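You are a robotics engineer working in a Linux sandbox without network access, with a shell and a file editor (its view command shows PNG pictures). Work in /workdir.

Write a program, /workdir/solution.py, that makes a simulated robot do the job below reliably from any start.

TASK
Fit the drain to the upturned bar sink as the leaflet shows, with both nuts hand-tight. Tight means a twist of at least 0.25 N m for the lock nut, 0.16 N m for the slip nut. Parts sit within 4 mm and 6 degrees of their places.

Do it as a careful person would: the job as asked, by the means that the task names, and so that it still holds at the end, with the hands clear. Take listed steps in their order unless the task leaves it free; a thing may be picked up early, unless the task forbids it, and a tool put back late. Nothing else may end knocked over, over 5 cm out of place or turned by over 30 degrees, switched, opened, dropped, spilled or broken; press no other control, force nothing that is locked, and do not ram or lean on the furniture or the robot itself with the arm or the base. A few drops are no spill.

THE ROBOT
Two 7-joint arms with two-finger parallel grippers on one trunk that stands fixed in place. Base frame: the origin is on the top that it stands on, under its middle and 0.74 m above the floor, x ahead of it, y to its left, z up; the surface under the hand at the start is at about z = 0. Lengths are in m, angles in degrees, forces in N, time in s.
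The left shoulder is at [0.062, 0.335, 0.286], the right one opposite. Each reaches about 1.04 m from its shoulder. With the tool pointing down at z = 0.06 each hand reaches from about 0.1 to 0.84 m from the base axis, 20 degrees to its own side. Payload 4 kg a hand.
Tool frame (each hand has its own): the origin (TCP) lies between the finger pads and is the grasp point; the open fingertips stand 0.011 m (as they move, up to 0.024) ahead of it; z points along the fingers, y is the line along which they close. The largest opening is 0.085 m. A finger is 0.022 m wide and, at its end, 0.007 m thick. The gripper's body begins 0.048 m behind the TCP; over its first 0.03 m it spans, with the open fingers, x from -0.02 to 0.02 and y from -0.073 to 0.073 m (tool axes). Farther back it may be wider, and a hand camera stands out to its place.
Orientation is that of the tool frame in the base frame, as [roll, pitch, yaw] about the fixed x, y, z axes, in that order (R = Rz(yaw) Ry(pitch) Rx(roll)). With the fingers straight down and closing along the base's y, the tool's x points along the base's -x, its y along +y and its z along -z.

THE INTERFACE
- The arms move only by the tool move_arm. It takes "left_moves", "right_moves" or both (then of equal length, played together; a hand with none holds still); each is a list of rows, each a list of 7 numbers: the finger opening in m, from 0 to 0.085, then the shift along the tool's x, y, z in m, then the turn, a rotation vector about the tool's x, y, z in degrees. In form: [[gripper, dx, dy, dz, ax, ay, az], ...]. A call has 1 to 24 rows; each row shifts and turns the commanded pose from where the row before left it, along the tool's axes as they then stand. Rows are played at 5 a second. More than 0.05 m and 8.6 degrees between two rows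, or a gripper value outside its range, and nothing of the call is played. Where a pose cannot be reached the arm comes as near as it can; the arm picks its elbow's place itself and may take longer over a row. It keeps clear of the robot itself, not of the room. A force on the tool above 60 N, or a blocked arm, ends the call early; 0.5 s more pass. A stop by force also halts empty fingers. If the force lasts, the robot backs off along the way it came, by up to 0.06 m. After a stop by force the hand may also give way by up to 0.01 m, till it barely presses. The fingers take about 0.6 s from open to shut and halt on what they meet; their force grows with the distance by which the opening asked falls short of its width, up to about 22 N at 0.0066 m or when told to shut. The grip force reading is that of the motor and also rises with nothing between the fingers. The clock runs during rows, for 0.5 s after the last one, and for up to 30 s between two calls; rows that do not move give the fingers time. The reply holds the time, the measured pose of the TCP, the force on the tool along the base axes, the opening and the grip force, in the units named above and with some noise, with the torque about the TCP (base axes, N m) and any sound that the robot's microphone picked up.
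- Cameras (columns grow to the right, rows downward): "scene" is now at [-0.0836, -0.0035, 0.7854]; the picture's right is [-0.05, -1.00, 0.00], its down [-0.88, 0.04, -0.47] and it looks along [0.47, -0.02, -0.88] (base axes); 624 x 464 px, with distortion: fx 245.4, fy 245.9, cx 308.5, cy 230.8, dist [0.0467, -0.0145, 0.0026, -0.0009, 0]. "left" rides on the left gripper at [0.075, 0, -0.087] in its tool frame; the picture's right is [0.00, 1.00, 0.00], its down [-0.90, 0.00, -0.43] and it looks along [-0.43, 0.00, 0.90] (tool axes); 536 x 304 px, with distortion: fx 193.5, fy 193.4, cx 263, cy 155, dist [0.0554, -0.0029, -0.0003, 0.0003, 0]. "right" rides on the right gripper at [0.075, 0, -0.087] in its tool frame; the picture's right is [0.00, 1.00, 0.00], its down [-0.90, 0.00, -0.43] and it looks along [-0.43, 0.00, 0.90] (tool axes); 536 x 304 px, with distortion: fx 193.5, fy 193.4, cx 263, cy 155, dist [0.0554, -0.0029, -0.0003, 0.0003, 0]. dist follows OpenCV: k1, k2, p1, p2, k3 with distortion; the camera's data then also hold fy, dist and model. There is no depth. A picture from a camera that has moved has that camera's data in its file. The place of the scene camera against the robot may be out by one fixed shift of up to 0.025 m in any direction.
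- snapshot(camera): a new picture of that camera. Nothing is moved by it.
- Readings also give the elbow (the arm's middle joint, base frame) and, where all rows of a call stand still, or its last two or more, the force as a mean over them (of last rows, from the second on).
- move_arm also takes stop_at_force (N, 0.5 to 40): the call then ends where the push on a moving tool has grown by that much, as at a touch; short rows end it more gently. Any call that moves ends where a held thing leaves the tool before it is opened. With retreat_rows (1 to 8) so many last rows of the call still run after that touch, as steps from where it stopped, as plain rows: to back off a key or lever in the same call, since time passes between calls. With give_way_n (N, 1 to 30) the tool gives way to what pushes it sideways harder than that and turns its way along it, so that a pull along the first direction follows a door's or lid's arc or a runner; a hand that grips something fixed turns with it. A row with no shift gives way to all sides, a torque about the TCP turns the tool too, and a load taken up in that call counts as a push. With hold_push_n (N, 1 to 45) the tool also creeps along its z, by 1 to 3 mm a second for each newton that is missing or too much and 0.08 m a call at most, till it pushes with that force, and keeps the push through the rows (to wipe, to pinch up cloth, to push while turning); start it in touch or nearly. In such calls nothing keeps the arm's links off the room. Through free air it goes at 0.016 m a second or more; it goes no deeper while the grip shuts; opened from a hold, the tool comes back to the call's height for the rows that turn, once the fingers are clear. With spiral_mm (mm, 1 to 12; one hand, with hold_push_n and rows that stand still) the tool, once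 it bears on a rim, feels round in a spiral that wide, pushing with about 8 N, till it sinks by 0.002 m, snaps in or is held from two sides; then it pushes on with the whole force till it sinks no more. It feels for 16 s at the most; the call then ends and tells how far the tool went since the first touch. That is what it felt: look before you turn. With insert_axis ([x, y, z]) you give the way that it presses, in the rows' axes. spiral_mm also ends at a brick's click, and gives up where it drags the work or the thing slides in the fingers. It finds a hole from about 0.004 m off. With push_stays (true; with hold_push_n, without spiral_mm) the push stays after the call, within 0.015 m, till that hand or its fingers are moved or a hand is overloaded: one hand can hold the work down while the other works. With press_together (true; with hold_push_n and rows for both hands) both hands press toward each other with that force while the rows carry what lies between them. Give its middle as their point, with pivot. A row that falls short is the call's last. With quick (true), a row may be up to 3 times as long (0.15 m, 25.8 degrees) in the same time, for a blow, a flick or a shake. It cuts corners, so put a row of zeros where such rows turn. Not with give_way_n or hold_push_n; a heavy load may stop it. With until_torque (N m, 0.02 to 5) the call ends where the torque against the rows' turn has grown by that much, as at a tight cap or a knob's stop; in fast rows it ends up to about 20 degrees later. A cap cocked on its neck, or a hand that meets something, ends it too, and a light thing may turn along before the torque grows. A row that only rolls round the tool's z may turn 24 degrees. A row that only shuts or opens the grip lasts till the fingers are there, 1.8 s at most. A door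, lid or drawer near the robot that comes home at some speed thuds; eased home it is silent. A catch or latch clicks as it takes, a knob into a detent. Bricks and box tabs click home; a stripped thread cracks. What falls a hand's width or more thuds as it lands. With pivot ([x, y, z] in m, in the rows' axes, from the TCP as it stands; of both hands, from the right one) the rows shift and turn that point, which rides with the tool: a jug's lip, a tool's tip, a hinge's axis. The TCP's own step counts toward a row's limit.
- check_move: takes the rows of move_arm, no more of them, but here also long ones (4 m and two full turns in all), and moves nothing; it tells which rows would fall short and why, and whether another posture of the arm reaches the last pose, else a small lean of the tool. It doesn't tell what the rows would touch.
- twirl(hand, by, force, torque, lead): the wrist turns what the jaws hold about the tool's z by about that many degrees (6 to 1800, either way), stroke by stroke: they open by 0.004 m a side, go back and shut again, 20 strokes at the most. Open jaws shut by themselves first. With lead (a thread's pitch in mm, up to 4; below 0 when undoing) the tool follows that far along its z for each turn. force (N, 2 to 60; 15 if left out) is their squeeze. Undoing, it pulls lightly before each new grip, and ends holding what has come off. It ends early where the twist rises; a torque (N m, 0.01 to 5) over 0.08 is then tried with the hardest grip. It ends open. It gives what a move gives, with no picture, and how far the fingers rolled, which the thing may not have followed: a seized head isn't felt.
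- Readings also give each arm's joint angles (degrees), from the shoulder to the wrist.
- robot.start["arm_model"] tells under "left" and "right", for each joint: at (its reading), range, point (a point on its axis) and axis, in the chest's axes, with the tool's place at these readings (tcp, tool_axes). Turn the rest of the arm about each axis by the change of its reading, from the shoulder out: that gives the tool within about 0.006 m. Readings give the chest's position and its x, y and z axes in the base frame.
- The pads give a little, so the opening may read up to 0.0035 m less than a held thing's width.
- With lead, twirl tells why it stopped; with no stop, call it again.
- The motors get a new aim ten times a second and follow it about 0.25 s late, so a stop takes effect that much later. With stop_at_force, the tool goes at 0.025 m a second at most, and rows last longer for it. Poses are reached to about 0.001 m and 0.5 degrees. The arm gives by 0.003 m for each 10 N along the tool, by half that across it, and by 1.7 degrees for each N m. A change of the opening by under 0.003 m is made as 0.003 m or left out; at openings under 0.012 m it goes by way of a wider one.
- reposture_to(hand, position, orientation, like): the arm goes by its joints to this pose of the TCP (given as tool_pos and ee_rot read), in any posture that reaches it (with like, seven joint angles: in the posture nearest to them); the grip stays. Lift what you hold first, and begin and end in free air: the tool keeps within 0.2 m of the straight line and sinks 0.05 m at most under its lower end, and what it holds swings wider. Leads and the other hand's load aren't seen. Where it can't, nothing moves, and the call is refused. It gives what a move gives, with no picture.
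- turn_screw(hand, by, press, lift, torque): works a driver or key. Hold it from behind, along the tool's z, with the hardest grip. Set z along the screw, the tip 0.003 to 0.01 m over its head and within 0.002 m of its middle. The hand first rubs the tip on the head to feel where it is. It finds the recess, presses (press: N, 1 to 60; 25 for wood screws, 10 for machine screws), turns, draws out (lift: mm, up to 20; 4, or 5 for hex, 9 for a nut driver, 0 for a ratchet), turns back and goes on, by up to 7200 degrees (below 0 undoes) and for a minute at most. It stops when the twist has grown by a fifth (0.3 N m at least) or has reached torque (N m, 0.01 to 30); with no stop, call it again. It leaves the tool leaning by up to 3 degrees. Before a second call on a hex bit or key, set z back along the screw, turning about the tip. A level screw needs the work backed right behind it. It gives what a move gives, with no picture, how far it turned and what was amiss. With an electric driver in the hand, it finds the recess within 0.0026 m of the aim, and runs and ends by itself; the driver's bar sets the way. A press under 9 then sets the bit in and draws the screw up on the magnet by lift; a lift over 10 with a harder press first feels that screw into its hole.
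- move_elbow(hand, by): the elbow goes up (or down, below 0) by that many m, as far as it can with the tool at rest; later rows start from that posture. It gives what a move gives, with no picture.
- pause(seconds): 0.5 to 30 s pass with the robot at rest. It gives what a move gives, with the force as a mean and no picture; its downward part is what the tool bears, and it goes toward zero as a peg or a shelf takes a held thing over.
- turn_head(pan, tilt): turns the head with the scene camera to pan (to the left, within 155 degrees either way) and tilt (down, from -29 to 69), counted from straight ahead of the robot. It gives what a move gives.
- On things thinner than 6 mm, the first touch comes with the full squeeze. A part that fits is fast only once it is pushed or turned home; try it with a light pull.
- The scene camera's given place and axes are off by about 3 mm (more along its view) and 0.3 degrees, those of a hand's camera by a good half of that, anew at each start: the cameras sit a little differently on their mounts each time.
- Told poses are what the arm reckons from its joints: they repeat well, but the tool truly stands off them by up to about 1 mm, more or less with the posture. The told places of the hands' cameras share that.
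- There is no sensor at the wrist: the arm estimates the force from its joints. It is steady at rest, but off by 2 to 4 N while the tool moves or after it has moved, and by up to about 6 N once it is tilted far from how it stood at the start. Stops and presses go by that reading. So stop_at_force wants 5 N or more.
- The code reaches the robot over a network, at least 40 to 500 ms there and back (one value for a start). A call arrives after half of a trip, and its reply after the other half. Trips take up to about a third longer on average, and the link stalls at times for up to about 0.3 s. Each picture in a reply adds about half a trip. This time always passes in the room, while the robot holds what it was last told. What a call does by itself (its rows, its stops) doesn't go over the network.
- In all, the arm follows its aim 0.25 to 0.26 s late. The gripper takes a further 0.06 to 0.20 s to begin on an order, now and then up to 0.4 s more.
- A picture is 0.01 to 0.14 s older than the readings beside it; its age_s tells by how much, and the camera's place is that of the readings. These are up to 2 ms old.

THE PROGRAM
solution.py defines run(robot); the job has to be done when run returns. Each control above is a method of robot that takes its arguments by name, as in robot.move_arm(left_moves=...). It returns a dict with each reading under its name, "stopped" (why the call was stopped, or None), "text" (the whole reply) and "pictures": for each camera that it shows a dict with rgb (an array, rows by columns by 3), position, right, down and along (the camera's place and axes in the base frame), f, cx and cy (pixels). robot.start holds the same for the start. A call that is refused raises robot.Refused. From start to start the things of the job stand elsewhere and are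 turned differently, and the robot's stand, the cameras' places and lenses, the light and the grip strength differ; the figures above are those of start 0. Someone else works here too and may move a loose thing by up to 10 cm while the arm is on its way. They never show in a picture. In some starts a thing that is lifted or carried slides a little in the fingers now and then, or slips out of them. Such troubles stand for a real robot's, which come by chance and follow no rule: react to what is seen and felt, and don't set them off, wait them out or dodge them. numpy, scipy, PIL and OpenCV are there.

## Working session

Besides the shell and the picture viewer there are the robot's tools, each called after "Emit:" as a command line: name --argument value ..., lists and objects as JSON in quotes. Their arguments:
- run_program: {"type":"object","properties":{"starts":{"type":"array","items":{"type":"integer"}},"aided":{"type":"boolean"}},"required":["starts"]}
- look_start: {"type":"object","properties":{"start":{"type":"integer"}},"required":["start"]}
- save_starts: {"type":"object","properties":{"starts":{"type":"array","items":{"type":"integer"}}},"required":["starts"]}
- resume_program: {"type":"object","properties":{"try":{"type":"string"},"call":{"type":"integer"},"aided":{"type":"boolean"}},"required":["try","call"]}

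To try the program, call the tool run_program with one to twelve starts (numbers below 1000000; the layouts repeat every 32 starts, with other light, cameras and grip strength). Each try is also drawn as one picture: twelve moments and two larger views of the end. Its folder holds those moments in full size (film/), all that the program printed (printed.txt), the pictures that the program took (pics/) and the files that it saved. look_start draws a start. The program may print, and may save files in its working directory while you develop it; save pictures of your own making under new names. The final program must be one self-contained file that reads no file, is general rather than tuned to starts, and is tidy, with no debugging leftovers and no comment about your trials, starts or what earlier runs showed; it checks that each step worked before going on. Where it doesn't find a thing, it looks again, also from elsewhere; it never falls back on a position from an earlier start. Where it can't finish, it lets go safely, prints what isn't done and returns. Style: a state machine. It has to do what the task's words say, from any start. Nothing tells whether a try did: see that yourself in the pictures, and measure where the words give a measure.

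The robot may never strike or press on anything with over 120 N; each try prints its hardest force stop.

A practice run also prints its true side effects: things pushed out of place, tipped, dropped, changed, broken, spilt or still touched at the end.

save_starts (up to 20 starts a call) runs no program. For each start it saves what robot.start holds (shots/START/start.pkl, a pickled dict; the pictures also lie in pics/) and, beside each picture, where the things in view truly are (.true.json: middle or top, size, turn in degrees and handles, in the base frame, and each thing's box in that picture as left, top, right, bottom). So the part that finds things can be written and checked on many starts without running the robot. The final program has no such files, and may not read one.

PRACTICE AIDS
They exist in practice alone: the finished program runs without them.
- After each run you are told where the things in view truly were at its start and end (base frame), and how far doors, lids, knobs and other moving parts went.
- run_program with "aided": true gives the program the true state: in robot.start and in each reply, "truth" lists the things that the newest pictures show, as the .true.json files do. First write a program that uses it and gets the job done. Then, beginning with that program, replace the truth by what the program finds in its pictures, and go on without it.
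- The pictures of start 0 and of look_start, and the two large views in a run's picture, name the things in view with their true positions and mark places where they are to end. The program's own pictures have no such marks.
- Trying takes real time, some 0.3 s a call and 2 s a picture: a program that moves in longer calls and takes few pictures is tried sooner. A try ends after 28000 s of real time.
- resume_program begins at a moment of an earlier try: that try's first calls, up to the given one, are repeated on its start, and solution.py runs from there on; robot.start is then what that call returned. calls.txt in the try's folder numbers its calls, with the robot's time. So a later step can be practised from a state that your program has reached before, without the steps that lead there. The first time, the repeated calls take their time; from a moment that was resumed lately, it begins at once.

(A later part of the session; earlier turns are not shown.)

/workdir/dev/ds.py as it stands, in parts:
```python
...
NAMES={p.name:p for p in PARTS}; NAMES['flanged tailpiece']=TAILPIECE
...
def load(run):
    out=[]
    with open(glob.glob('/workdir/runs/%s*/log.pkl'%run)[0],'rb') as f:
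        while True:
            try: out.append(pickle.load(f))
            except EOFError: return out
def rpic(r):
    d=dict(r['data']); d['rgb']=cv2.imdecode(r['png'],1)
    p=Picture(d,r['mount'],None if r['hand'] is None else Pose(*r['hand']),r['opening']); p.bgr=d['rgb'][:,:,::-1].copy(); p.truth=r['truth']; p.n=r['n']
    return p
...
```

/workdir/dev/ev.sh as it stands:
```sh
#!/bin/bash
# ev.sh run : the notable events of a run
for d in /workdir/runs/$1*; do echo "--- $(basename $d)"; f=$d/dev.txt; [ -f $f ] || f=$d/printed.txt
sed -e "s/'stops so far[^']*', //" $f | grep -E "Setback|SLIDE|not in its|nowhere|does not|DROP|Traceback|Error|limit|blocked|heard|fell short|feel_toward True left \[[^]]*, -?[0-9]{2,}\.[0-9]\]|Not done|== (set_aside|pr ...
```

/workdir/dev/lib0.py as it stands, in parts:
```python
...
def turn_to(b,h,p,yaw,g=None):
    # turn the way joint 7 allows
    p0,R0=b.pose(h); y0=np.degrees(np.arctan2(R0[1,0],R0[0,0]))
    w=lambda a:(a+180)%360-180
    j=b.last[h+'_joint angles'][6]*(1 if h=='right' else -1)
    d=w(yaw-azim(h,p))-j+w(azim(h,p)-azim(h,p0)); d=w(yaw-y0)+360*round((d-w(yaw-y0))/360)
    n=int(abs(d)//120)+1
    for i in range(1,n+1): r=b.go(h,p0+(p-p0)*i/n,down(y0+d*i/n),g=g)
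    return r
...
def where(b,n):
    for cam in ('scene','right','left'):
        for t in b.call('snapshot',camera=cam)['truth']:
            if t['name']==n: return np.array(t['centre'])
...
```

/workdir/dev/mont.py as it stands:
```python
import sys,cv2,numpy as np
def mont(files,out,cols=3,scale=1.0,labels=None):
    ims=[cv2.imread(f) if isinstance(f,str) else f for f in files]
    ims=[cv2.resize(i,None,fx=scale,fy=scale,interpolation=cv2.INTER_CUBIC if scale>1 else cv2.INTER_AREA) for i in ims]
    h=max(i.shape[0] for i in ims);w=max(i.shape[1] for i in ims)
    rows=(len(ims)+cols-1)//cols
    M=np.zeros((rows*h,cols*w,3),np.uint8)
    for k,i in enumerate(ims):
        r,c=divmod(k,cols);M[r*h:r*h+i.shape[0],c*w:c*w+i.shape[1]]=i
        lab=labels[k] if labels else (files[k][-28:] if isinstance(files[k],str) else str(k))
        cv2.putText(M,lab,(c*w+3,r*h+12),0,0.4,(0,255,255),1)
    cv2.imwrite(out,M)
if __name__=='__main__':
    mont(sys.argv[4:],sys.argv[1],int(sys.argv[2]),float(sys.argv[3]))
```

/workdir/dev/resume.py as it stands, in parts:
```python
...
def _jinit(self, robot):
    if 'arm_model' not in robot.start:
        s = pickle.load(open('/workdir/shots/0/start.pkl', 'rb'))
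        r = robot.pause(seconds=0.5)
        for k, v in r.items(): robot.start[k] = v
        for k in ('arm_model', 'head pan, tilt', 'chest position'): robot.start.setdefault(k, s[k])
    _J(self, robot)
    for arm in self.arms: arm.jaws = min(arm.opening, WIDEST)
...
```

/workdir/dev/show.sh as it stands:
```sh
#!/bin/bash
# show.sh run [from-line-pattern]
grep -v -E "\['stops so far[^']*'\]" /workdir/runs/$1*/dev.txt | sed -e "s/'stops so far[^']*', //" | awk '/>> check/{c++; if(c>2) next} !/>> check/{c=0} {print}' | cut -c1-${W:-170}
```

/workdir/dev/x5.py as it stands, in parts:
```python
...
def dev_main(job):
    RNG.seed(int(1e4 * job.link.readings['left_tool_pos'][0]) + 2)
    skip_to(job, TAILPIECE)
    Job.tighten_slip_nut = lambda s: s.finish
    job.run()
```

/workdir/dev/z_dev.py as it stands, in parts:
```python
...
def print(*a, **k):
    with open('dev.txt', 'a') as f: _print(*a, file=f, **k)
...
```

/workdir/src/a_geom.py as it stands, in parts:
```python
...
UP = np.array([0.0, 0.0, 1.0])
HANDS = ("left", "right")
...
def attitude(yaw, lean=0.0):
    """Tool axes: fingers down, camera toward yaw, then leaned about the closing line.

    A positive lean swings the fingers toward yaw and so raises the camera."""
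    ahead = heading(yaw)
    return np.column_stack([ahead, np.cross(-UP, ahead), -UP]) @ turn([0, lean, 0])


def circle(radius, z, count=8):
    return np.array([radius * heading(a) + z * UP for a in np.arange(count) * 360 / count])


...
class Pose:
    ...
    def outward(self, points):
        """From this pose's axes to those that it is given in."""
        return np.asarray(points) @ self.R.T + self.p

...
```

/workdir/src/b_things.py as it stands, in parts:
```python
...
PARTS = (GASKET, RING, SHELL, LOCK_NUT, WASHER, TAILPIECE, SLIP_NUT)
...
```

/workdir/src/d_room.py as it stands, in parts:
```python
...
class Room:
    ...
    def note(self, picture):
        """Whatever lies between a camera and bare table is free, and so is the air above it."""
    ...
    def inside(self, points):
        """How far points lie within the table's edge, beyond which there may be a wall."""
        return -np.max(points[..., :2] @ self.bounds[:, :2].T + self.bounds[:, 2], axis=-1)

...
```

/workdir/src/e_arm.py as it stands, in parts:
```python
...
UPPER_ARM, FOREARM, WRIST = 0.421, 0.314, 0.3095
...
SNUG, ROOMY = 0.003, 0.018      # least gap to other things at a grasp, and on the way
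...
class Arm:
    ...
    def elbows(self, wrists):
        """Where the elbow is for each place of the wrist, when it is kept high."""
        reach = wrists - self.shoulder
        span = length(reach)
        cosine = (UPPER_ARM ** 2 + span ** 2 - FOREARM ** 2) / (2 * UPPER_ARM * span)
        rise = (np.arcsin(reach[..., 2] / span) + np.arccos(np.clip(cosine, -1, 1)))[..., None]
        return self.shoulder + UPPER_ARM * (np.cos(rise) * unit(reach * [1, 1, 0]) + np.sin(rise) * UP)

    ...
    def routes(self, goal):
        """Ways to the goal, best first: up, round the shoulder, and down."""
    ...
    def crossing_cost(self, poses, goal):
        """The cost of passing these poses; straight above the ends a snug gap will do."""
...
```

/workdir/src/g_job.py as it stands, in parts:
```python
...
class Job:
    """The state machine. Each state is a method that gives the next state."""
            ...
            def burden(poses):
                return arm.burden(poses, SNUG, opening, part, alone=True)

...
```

```bash
cd /workdir; dev/ev.sh 039; W=190 dev/show.sh 039_start22 | grep -n -A28 'find \[tailpiece washer' | head -50; echo; W=220 dev/show.sh 039_start26 | grep -B14 -A14 'force on the tool pa' | head -60
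```

```text
--- 039_start21
    75 fit_held SLIDE [5.5, -0.3, 0.8] 0.1  at [360.1, -23.3, 218.0] tilt 0 err [-0.9, 0.7, -0.5] (true tilt 0)
    110 fit_held SLIDE [4.9, 0.1, 1.3] 0.2  at [360.4, -24.2, 217.6] tilt 0 err [-0.6, 0.8, -0.4] (true tilt 0)
    334 fit_held SLIDE [-1.1, -0.0, 2.4] 5.1  at [358.3, -29.3, 294.4] tilt 5 err [-2.0, -0.5, -2.1] (true tilt 0)
--- 039_start22
    72 fit_held SLIDE [7.0, -0.5, 2.4] 1.0  at [358.2, -23.0, 217.4] tilt 1 err [0.2, 1.0, -0.1] (true tilt 1)
Setback: the lock shell slipped out of the jaws.
Setback: neither hand can get to where it is needed.
Setback: neither hand can get to where it is needed.
Setback: neither hand can get to where it is needed.
Setback: neither hand can get to where it is needed.
Setback: neither hand can get to where it is needed.
Setback: neither hand can get to where it is needed.
Setback: neither hand can get to where it is needed.
Setback: neither hand can get to where it is needed.
Setback: neither hand can get to where it is needed.
Setback: neither hand can get to where it is needed.
Setback: neither hand can get to where it is needed.
Setback: neither hand can get to where it is needed.
Setback: neither hand can get to where it is needed.
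Setback: neither hand can get to where it is needed.
Setback: neither hand can get to where it is needed.
Not done: the tailpiece washer is not fitted.
Not done: the tailpiece is not fitted.
Not done: the slip nut is not fitted.
--- 039_start23
    68 fit_held SLIDE [5.0, -0.6, 1.9] 0.3  at [355.0, -25.9, 216.5] tilt 0 err [-1.0, -0.9, -1.0] (true tilt 0)
    101 fit_held SLIDE [5.7, -1.6, 3.3] 0.3  at [354.2, -26.7, 215.7] tilt 0 err [0.2, -0.7, -1.3] (true tilt 0)
Setback: the lock nut slipped out of the jaws.
The lock nut is not in its place.
Setback: the tailpiece slipped out of the jaws.
    349 right feel_toward True left [-0.3, -0.5, -43.9] F [0.3, -0.6, 1.7] foot 0.2513
    351 fit_held SLIDE [-2.7, 1.0, 0.1] 21.0  at [356.9, -31.1, 286.6] tilt 21 err [-0.8, -0.5, -0.4] (true tilt 19)
--- 039_start24
    87 fit_held SLIDE [4.2, -0.9, 1.1] 0.7  at [294.1, -234.3, 217.3] tilt 0 err [-0.9, 0.7, -0.7] (true tilt 0)
--- 039_start25
    72 fit_held SLIDE [4.1, -0.1, 0.1] 0.5  at [357.4, -27.0, 218.5] tilt 1 err [-1.6, -1.0, 0.0] (true tilt 0)
--- 039_start26
    71 fit_held SLIDE [4.1, -0.5, 0.4] 0.1  at [359.7, -26.0, 217.3] tilt 0 err [-0.3, -2.0, -0.2] (true tilt 0)
     >> 218 move_arm ['stopped in row 14 (left hand): the force on the tool passed its limit at 67 N (the readings are from after the']
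Setback: the left arm was stopped: stopped in row 14 (left hand): the force on the tool passed its limit at 67 N (the readings are from afte
Setback: the slip nut slipped out of the jaws.
136:== find [tailpiece washer] call 243 t=490
137-    248 right travel [ 0.253 -0.409  0.175] yaw -15 lean 0 q [-4, -2, 18, 138, 1, 45, 6]
138-    249 best_match tailpiece washer e3 0.97 at [206.4, -395.4, 0.0] tilt 0 err [0.4, 0.6, -0.2] (true tilt 0)
139-== fetch [tailpiece washer] call 249 t=498
140-== pick [tailpiece washer] call 249 t=498
141-Setback: neither hand can get to where it is needed.
142-== recover [tailpiece washer] call 249 t=498
143:== find [tailpiece washer] call 250 t=500
144-    253 right travel [ 0.255 -0.408  0.175] yaw -15 lean 0 q [-4, -2, 18, 137, 1, 45, 6]
145-    254 best_match tailpiece washer e3 0.98 at [206.5, -395.3, 0.0] tilt 0 err [0.5, 0.7, -0.2] (true tilt 0)
146-== fetch [tailpiece washer] call 254 t=502
147-== pick [tailpiece washer] call 254 t=502
148-Setback: neither hand can get to where it is needed.
149-== recover [tailpiece washer] call 254 t=502
150:== find [tailpiece washer] call 255 t=504
151-    258 right travel [ 0.255 -0.408  0.175] yaw -15 lean 0 q [-4, -2, 18, 137, 1, 45, 6]
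152-    259 best_match tailpiece washer e3 0.98 at [206.6, -395.2, 0.0] tilt 0 err [0.6, 0.8, -0.2] (true tilt 0)
153-== fetch [tailpiece washer] call 259 t=506
154-== pick [tailpiece washer] call 259 t=506
155-Setback: neither hand can get to where it is needed.
156-== recover [tailpiece washer] call 259 t=506
157:== find [tailpiece washer] call 260 t=508
158-    263 right travel [ 0.255 -0.408  0.175] yaw -15 lean 0 q [-4, -2, 17, 137, 2, 45, 5]
159-    264 best_match tailpiece washer e3 0.97 at [206.4, -395.3, 0.0] tilt 0 err [0.4, 0.7, -0.2] (true tilt 0)
160-== fetch [tailpiece washer] call 264 t=510
161-== pick [tailpiece washer] call 264 t=510
162-Setback: neither hand can get to where it is needed.
163-== recover [tailpiece washer] call 264 t=510
164:== find [tailpiece washer] call 265 t=512
165-    268 right travel [ 0.255 -0.408  0.175] yaw -15 lean 0 q [-4, -2, 18, 137, 1, 45, 6]
166-    269 best_match tailpiece washer e3 0.98 at [206.3, -395.2, 0.0] tilt 0 err [0.3, 0.8, -0.2] (true tilt 0)
167-== fetch [tailpiece washer] call 269 t=515
168-== pick [tailpiece washer] call 269 t=515
169-Setback: neither hand can get to where it is needed.
170-== recover [tailpiece washer] call 269 t=515
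171:== find [tailpiece washer] call 270 t=517
172-    273 right travel [ 0.255 -0.408  0.175] yaw -15 lean 0 q [-4, -2, 17, 137, 1, 45, 6]
173-    274 best_match tailpiece washer e3 0.98 at [206.4, -395.4, 0.0] tilt 0 err [0.4, 0.6, -0.2] (true tilt 0)
174-== fetch [tailpiece washer] call 274 t=519
175-== pick [tailpiece washer] call 274 t=519
176-Setback: neither hand can get to where it is needed.
177-== recover [tailpiece washer] call 274 t=519
178:== find [tailpiece washer] call 275 t=521
179-    278 right travel [ 0.255 -0.408  0.175] yaw -15 lean 0 q [-4, -2, 18, 137, 1, 45, 6]
180-    279 best_match tailpiece washer e3 0.97 at [206.2, -395.4, 0.0] tilt 0 err [0.2, 0.6, -0.2] (true tilt 0)
181-== fetch [tailpiece washer] call 279 t=523
182-== pick [tailpiece washer] call 279 t=523
183-Setback: neither hand can get to where it is needed.
184-== recover [tailpiece washer] call 279 t=523
185:== find [tailpiece washer] call 280 t=525

    189 right feel_toward False left [0.1, -0.2, 0.4] F [0.0, 0.7, 0.7]
     >> 190 twirl ['fingers rolled: 360.0', 'strokes: 3']
    192 locate_sink True [358.9, -30.4] yaw 90.0 err [-1.1, -0.4]
    194 right feel_toward False left [0.3, -0.1, -0.0] F [-0.6, 0.0, 0.0]
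     >> 195 twirl ['fingers rolled: 360.0', 'strokes: 3']
    197 locate_sink True [359.1, -30.5] yaw 90.0 err [-0.9, -0.5]
    199 right feel_toward False left [-0.4, -0.1, 0.3] F [-0.8, 0.8, 0.2]
     >> 200 twirl ['fingers rolled: 11.0', 'strokes: 2', 'stopped: the twist at the wrist rose to the torque asked for']
== find [tailpiece washer] call 202 t=395
    207 right travel [ 0.252 -0.427  0.175] yaw -15 lean 0 q [-14, -2, 12, 136, 1, 45, 11]
    208 best_match tailpiece washer e3 0.91 at [203.9, -414.6, 0.0] tilt 0 err [0.9, 0.4, -0.2] (true tilt 0)
== fetch [tailpiece washer] call 208 t=405
== pick [tailpiece washer] call 208 t=405
    215 right travel [ 0.06 -0.66  0.38] yaw -90 lean 0 q [-83, 2, 7, 91, 0, 87, 1]
     >> 218 move_arm ['stopped in row 14 (left hand): the force on the tool passed its limit at 67 N (the readings are from after the']
Setback: the left arm was stopped: stopped in row 14 (left hand): the force on the tool passed its limit at 67 N (the readings are from after the stop); the commanded pose is now the measured one.
== recover [tailpiece washer] call 218 t=426
== find [tailpiece washer] call 219 t=426
    223 left travel [ 0.211 -0.387  0.179] yaw -105 lean 25 q [62, 52, -25, 58, 9, 51, 26]
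    224 best_match tailpiece washer e3 0.86 at [204.1, -415.7, 0.0] tilt 0 err [1.1, -0.7, -0.2] (true tilt 0)
== fetch [tailpiece washer] call 224 t=433
== pick [tailpiece washer] call 224 t=433
    228 left travel [ 0.214 -0.399  0.103] yaw -120 lean 16 q [69, 65, -14, 39, 1, 66, 46]
    229 again 0.93 at [204.2, -415.1, 0.0] tilt 0 err [1.2, -0.1, -0.2] (true tilt 0)
    231 left feel_toward False left [0.2, 0.4, 0.1] F [1.0, 1.2, -3.5]
    233 again 0.00 at [204.2, -415.1, 0.0] tilt 0 err [-52.8, 46.9, -0.2] (true tilt 0)
    233 best_match tailpiece washer W e3 0.90 at [257.2, -462.5, 0.0] tilt 0 err [0.2, -0.5, -0.2] (true tilt 0)
== pick [tailpiece washer] call 234 t=446
    239 left travel [0.301 0.395 0.38 ] yaw 15 lean 0 q [-13, -9, 2, 101, 0, 88, 0]
    244 right travel [ 0.271 -0.476  0.103] yaw -45 lean -16 q [-51, 26, -17, 123, 6, 48, -16]
```

View /workdir/runs/039_start26/film.png

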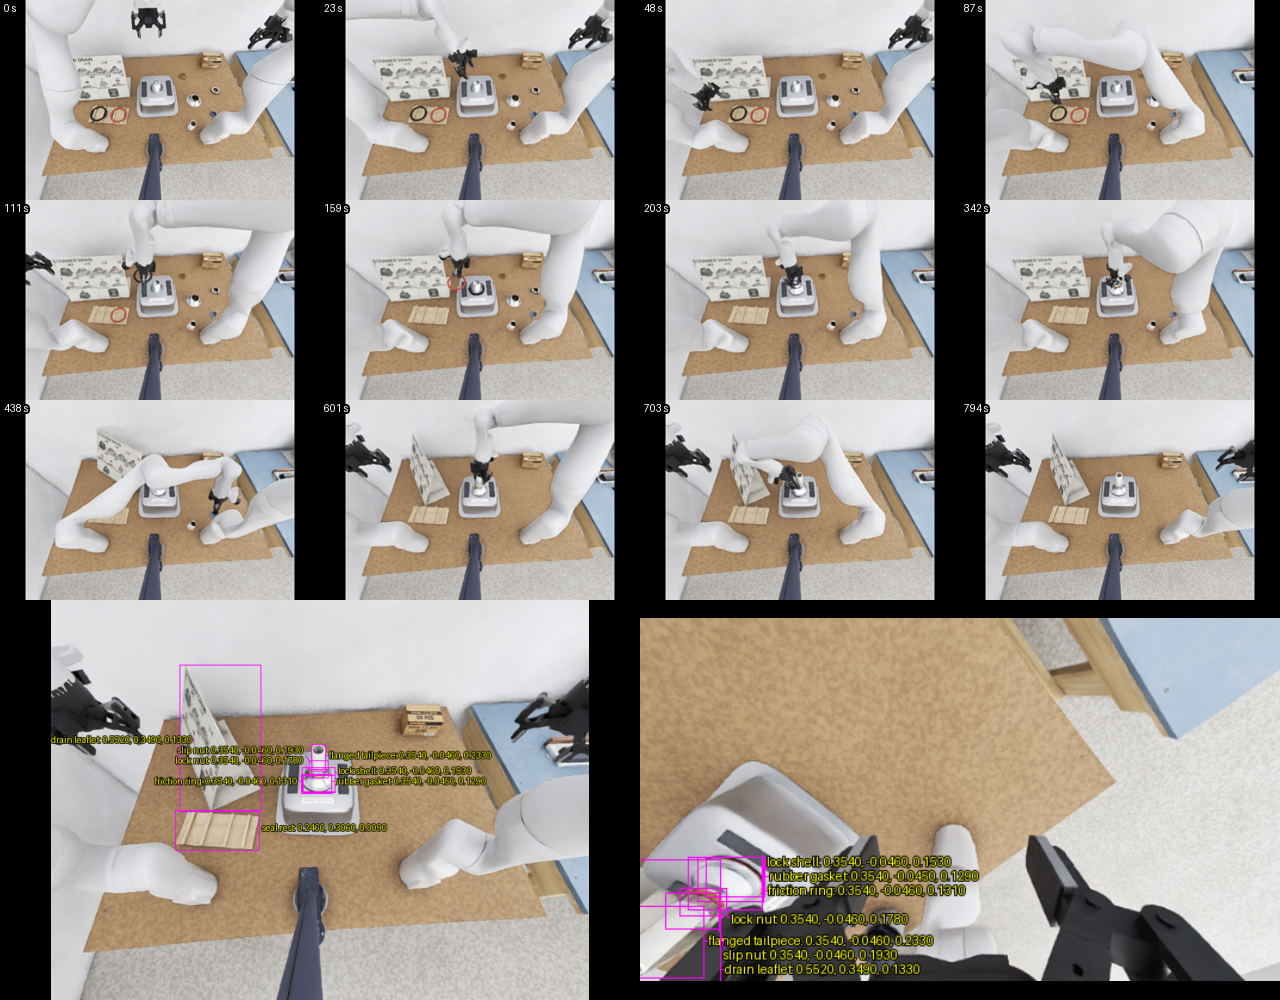

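```bash
cd /workdir; W=190 dev/show.sh 039_start22 | sed -n 1,136p | grep -E "best_match|Setback|==" | cut -c1-150; sed -n 205,222p runs/039_start26/calls.txt; W=190 dev/show.sh 039_start26 | grep -E "left travel" | head
```

```text
== survey [rubber gasket] call 0 t=0
    11 best_match rubber gasket e1 0.99 at [250.7, 391.6, 18.0] tilt 0 err [5.7, 0.6, -0.5] (true tilt 0)
    11 best_match rubber gasket e1 0.38 at [684.2, -503.5, 0.0] tilt 0 err [439.2, -894.5, -18.5] (true tilt 0)
    11 best_match tailpiece e1 0.44 at [71.7, 490.1, 0.0] tilt 0 err [-145.3, 995.1, 0.0] (true tilt 0)
== find [rubber gasket] call 11 t=17
    33 best_match rubber gasket e3 0.97 at [245.5, 392.0, 18.0] tilt 0 err [0.5, 1.0, -0.5] (true tilt 0)
== fetch [rubber gasket] call 33 t=52
== pick [rubber gasket] call 33 t=52
    59 best_match friction ring e1 0.64 at [277.5, 250.6, 0.0] tilt 0 err [4.5, -7.4, -18.0] (true tilt 0)
== place [rubber gasket] call 66 t=110
== check [rubber gasket] call 77 t=131
== find [friction ring] call 81 t=134
    85 best_match friction ring e3 0.98 at [273.1, 258.7, 18.0] tilt 0 err [0.1, 0.7, -0.0] (true tilt 0)
== fetch [friction ring] call 85 t=138
== pick [friction ring] call 85 t=138
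== place [friction ring] call 97 t=163
== check [friction ring] call 107 t=178
== find [lock shell] call 111 t=181
    116 best_match lock shell e3 0.92 at [304.0, -264.5, 0.0] tilt 0 err [0.0, 0.5, 0.0] (true tilt 0)
== fetch [lock shell] call 116 t=186
== pick [lock shell] call 116 t=186
Setback: the lock shell slipped out of the jaws.
== recover [lock shell] call 139 t=232
== find [lock shell] call 142 t=234
    146 best_match lock shell e3 0.81 at [302.8, -261.7, -0.0] tilt 0 err [-0.2, 0.3, -0.0] (true tilt 0)
== fetch [lock shell] call 146 t=237
== pick [lock shell] call 146 t=237
== place [lock shell] call 157 t=251
== check [lock shell] call 168 t=270
== find [lock nut] call 172 t=272
    177 best_match lock nut e3 0.66 at [518.7, -311.6, -0.0] tilt 0 err [-1.3, -1.6, -0.5] (true tilt 0)
    177 best_match slip nut e1 0.63 at [211.7, -388.6, -0.1] tilt 5 err [98.7, -213.3, -0.6] (true tilt 0)
== fetch [lock nut] call 177 t=278
== pick [lock nut] call 177 t=278
== place [lock nut] call 196 t=317
== check [lock nut] call 206 t=331
== tighten_lock_nut [lock nut] call 210 t=333
== find [tailpiece washer] call 243 t=490
205 402.3 s reposture_to
206 403.9 s move_arm
207 404.7 s move_arm
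208 404.9 s snapshot
209 406.1 s check_move
210 408.6 s move_arm
211 411.8 s move_arm
212 414.9 s reposture_to
213 416.1 s move_arm
214 417.9 s reposture_to
215 418.7 s move_arm
216 418.9 s check_move
217 422.3 s move_arm
218 425.7 s move_arm
219 426.5 s move_arm
220 426.7 s check_move
221 430.6 s move_arm
222 432.4 s reposture_to
    7 left travel [0.301 0.395 0.38 ] yaw 15 lean 0 q [-11, -9, 4, 101, 0, 88, 0]
    13 left travel [0.373 0.006 0.256] yaw -109 lean 25 q [25, 18, -5, 100, -27, 60, 92]
    17 left travel [ 0.35  -0.004  0.256] yaw -69 lean 25 q [40, 8, 0, 114, -20, 38, 42]
    22 left travel [ 0.386 -0.017  0.257] yaw 31 lean 0 q [50, 25, 6, 84, -2, 71, -75]
    29 left travel [0.269 0.436 0.175] yaw 75 lean 0 q [-20, 2, 7, 133, 0, 45, -47]
    35 left travel [0.016 0.494 0.38 ] yaw 105 lean 0 q [-68, -23, 20, 109, 8, 93, -18]
    66 left travel [0.277 0.455 0.38 ] yaw 30 lean 0 q [-37, -9, -6, 101, -1, 88, 1]
    83 left travel [0.104 0.494 0.38 ] yaw 75 lean 0 q [-56, -21, 11, 109, 4, 92, -9]
    223 left travel [ 0.211 -0.387  0.179] yaw -105 lean 25 q [62, 52, -25, 58, 9, 51, 26]
    228 left travel [ 0.214 -0.399  0.103] yaw -120 lean 16 q [69, 65, -14, 39, 1, 66, 46]
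```

```bash
cd /workdir/dev; ls; cat > fake.py <<'E'
from ds import *
S0=pickle.load(open('/workdir/shots/0/start.pkl','rb'))
class FR:
    class Refused(Exception): pass
    def __init__(s): s.start=dict(S0)
def setarm(job,name,p,yaw,lean,q=None):
    arm=job.arms[HANDS.index(name)]; R=attitude(yaw,lean); rd=job.link.readings
    rd[name+'_tool_pos']=list(p); rd[name+'_ee_rot']=Rotation.from_matrix(R).as_euler('xyz',degrees=True).tolist()
    arm.aim=arm.pose; rd[name+'_elbow']=arm.elbows(arm.aim.outward(-WRIST*UP)).tolist()
    if q is not None: rd[name+'_joint angles']=q
    return arm
def replay(run,upto):
    job=Job(FR()); room=job.room; L=[r for r in load(run) if r['n']<=upto]
    r=L[-1]; room.sink=Pose(*r['sink']); room.fitted={NAMES[k]:v for k,v in r['fitted'].items()}
    T={}
    for r in L: T.update(r['truth'])
    for p in PARTS:
        if p not in room.fitted and p.name in T: room.loose[p]=Pose(np.array(T[p.name]['centre'])-p.height/2*UP,np.eye(3))
    for r in L:
        if r['state'] in('survey','find','pick','check'): room.note(rpic(r))
    return job,T
def freemap(room,paths=(),s=4):
    ims=[]
    for k in range(len(room.free)):
        im=np.dstack([np.where(room.leeway[k]>0,255,0)]*3).astype(np.uint8); im[room.inside(room.cells)<0]=(120,60,60)
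        im=cv2.resize(im[::-1,::-1],None,fx=s,fy=s,interpolation=0)
        for path,c in paths:
            for p in path:
                i,j=(p[:2]-room.CORNER)/room.CELL
                cv2.circle(im,(int((159.5-j)*s),int((127.5-i)*s)),2,c,-1)
        ims.append(im)
    return ims
E
cat > t.py <<'E'
from fake import *
job,T=replay('039_start26',208); room=job.room
L=setarm(job,'left',[0.104,0.494,0.38],75,0,[-56,-21,11,109,4,92,-9]); R=setarm(job,'right',[0.06,-0.66,0.38],-90,0)
print(T['drain leaflet'])
goal=Pose(np.array([0.214,-0.399,0.103]),attitude(-120,16))
rs=L.routes(goal)
for r in rs[:4]:
    print('cost',round(L.crossing_cost(r[:-1],goal),1),len(r))
    c=L.burden(r,ROOMY,passing=True)
    for p,k in zip(r,c): print('   ',np.round(p.p,3),round(p.lean),round(k,1),end='')
    print()
mont(freemap(room,[([p.p for p in rs[0]],(0,0,255))]),'m.png',3)
E
python3 t.py
```

```text
bench.py
bheld.py
bseat.py
build.sh
cal.py
calpad.py
drops.py
ds.py
ed.py
ev.sh
fake.py
lay.py
lay.txt
lib0.py
m.png
mont.py
resume.py
show.sh
showfalse.py
t.py
vis.py
x1.py
x2.py
x3.py
x4.py
x5.py
x_truth.py
z_dev.py
{'name': 'drain leaflet', 'centre': [0.471, 0.384, 0.133], 'size': [0.42, 0.193, 0.265], 'yaw': -89.0, 'tilt': 0, 'foot_top_z': [0.0, 0.265]}
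cost 58.6 25
    [0.133 0.513 0.371] 1 13.4    [0.168 0.527 0.362] 1 21.0    [0.206 0.535 0.353] 2 21.6    [0.248 0.536 0.344] 3 14.4    [0.292 0.529 0.335] 4 6.5    [0.337 0.515 0.326] 4 15.9    [0.382 0.492 0.317] 5 20.3    [0.424 0.46  0.308] 6 31.5    [0.463 0.421 0.299] 7 21.5    [0.498 0.374 0.29 ] 7 15.6    [0.527 0.32  0.282] 8 15.3    [0.548 0.259 0.273] 9 15.3    [0.561 0.194 0.264] 9 0.6    [0.565 0.124 0.255] 10 0.0    [0.558 0.051 0.246] 11 0.0    [ 0.541 -0.022  0.237] 12 0.0    [ 0.513 -0.096  0.228] 12 0.0    [ 0.474 -0.167  0.219] 13 0.0    [ 0.424 -0.235  0.21 ] 14 0.0    [ 0.364 -0.297  0.201] 15 0.3    [ 0.293 -0.352  0.192] 15 1.1    [ 0.214 -0.399  0.183] 16 2.3    [ 0.214 -0.399  0.156] 16 1.8    [ 0.214 -0.399  0.13 ] 16 1.5    [ 0.214 -0.399  0.103] 16 1.2
cost 67.6 22
    [0.133 0.513 0.367] 1 13.4    [0.168 0.527 0.355] 1 21.0    [0.206 0.535 0.342] 2 21.6    [0.248 0.536 0.33 ] 3 14.4    [0.292 0.529 0.317] 4 6.5    [0.337 0.515 0.304] 4 17.1    [0.382 0.492 0.292] 5 35.6    [0.424 0.46  0.279] 6 31.5    [0.463 0.421 0.267] 7 21.5    [0.498 0.374 0.254] 7 15.6    [0.527 0.32  0.242] 8 15.3    [0.548 0.259 0.229] 9 15.3    [0.561 0.194 0.216] 9 15.3    [0.565 0.124 0.204] 10 4.0    [0.558 0.051 0.191] 11 0.0    [ 0.541 -0.022  0.179] 12 0.0    [ 0.513 -0.096  0.166] 12 0.0    [ 0.474 -0.167  0.153] 13 0.3    [ 0.424 -0.235  0.141] 14 0.0    [ 0.364 -0.297  0.128] 15 0.0    [ 0.293 -0.352  0.116] 15 0.3    [ 0.214 -0.399  0.103] 16 1.2
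cost inf 29
    [0.133 0.513 0.38 ] 1 13.4    [0.168 0.527 0.38 ] 1 21.0    [0.206 0.535 0.38 ] 2 21.6    [0.248 0.536 0.38 ] 3 14.4    [0.292 0.529 0.38 ] 4 6.5    [0.337 0.515 0.38 ] 4 15.9    [0.382 0.492 0.38 ] 5 20.3    [0.424 0.46  0.38 ] 6 16.2    [0.463 0.421 0.38 ] 7 6.2    [0.498 0.374 0.38 ] 7 0.3    [0.527 0.32  0.38 ] 8 0.0    [0.548 0.259 0.38 ] 9 0.0    [0.561 0.194 0.38 ] 9 0.0    [0.565 0.124 0.38 ] 10 0.0    [0.558 0.051 0.38 ] 11 0.0    [ 0.541 -0.022  0.38 ] 12 0.3    [ 0.513 -0.096  0.38 ] 12 1.1    [ 0.474 -0.167  0.38 ] 13 2.3    [ 0.424 -0.235  0.38 ] 14 inf    [ 0.364 -0.297  0.38 ] 15 inf    [ 0.293 -0.352  0.38 ] 15 inf    [ 0.214 -0.399  0.38 ] 16 inf    [ 0.214 -0.399  0.34 ] 16 inf    [ 0.214 -0.399  0.301] 16 inf    [ 0.214 -0.399  0.261] 16 inf    [ 0.214 -0.399  0.222] 16 inf    [ 0.214 -0.399  0.182] 16 2.3    [ 0.214 -0.399  0.143] 16 1.6    [ 0.214 -0.399  0.103] 16 1.2
```

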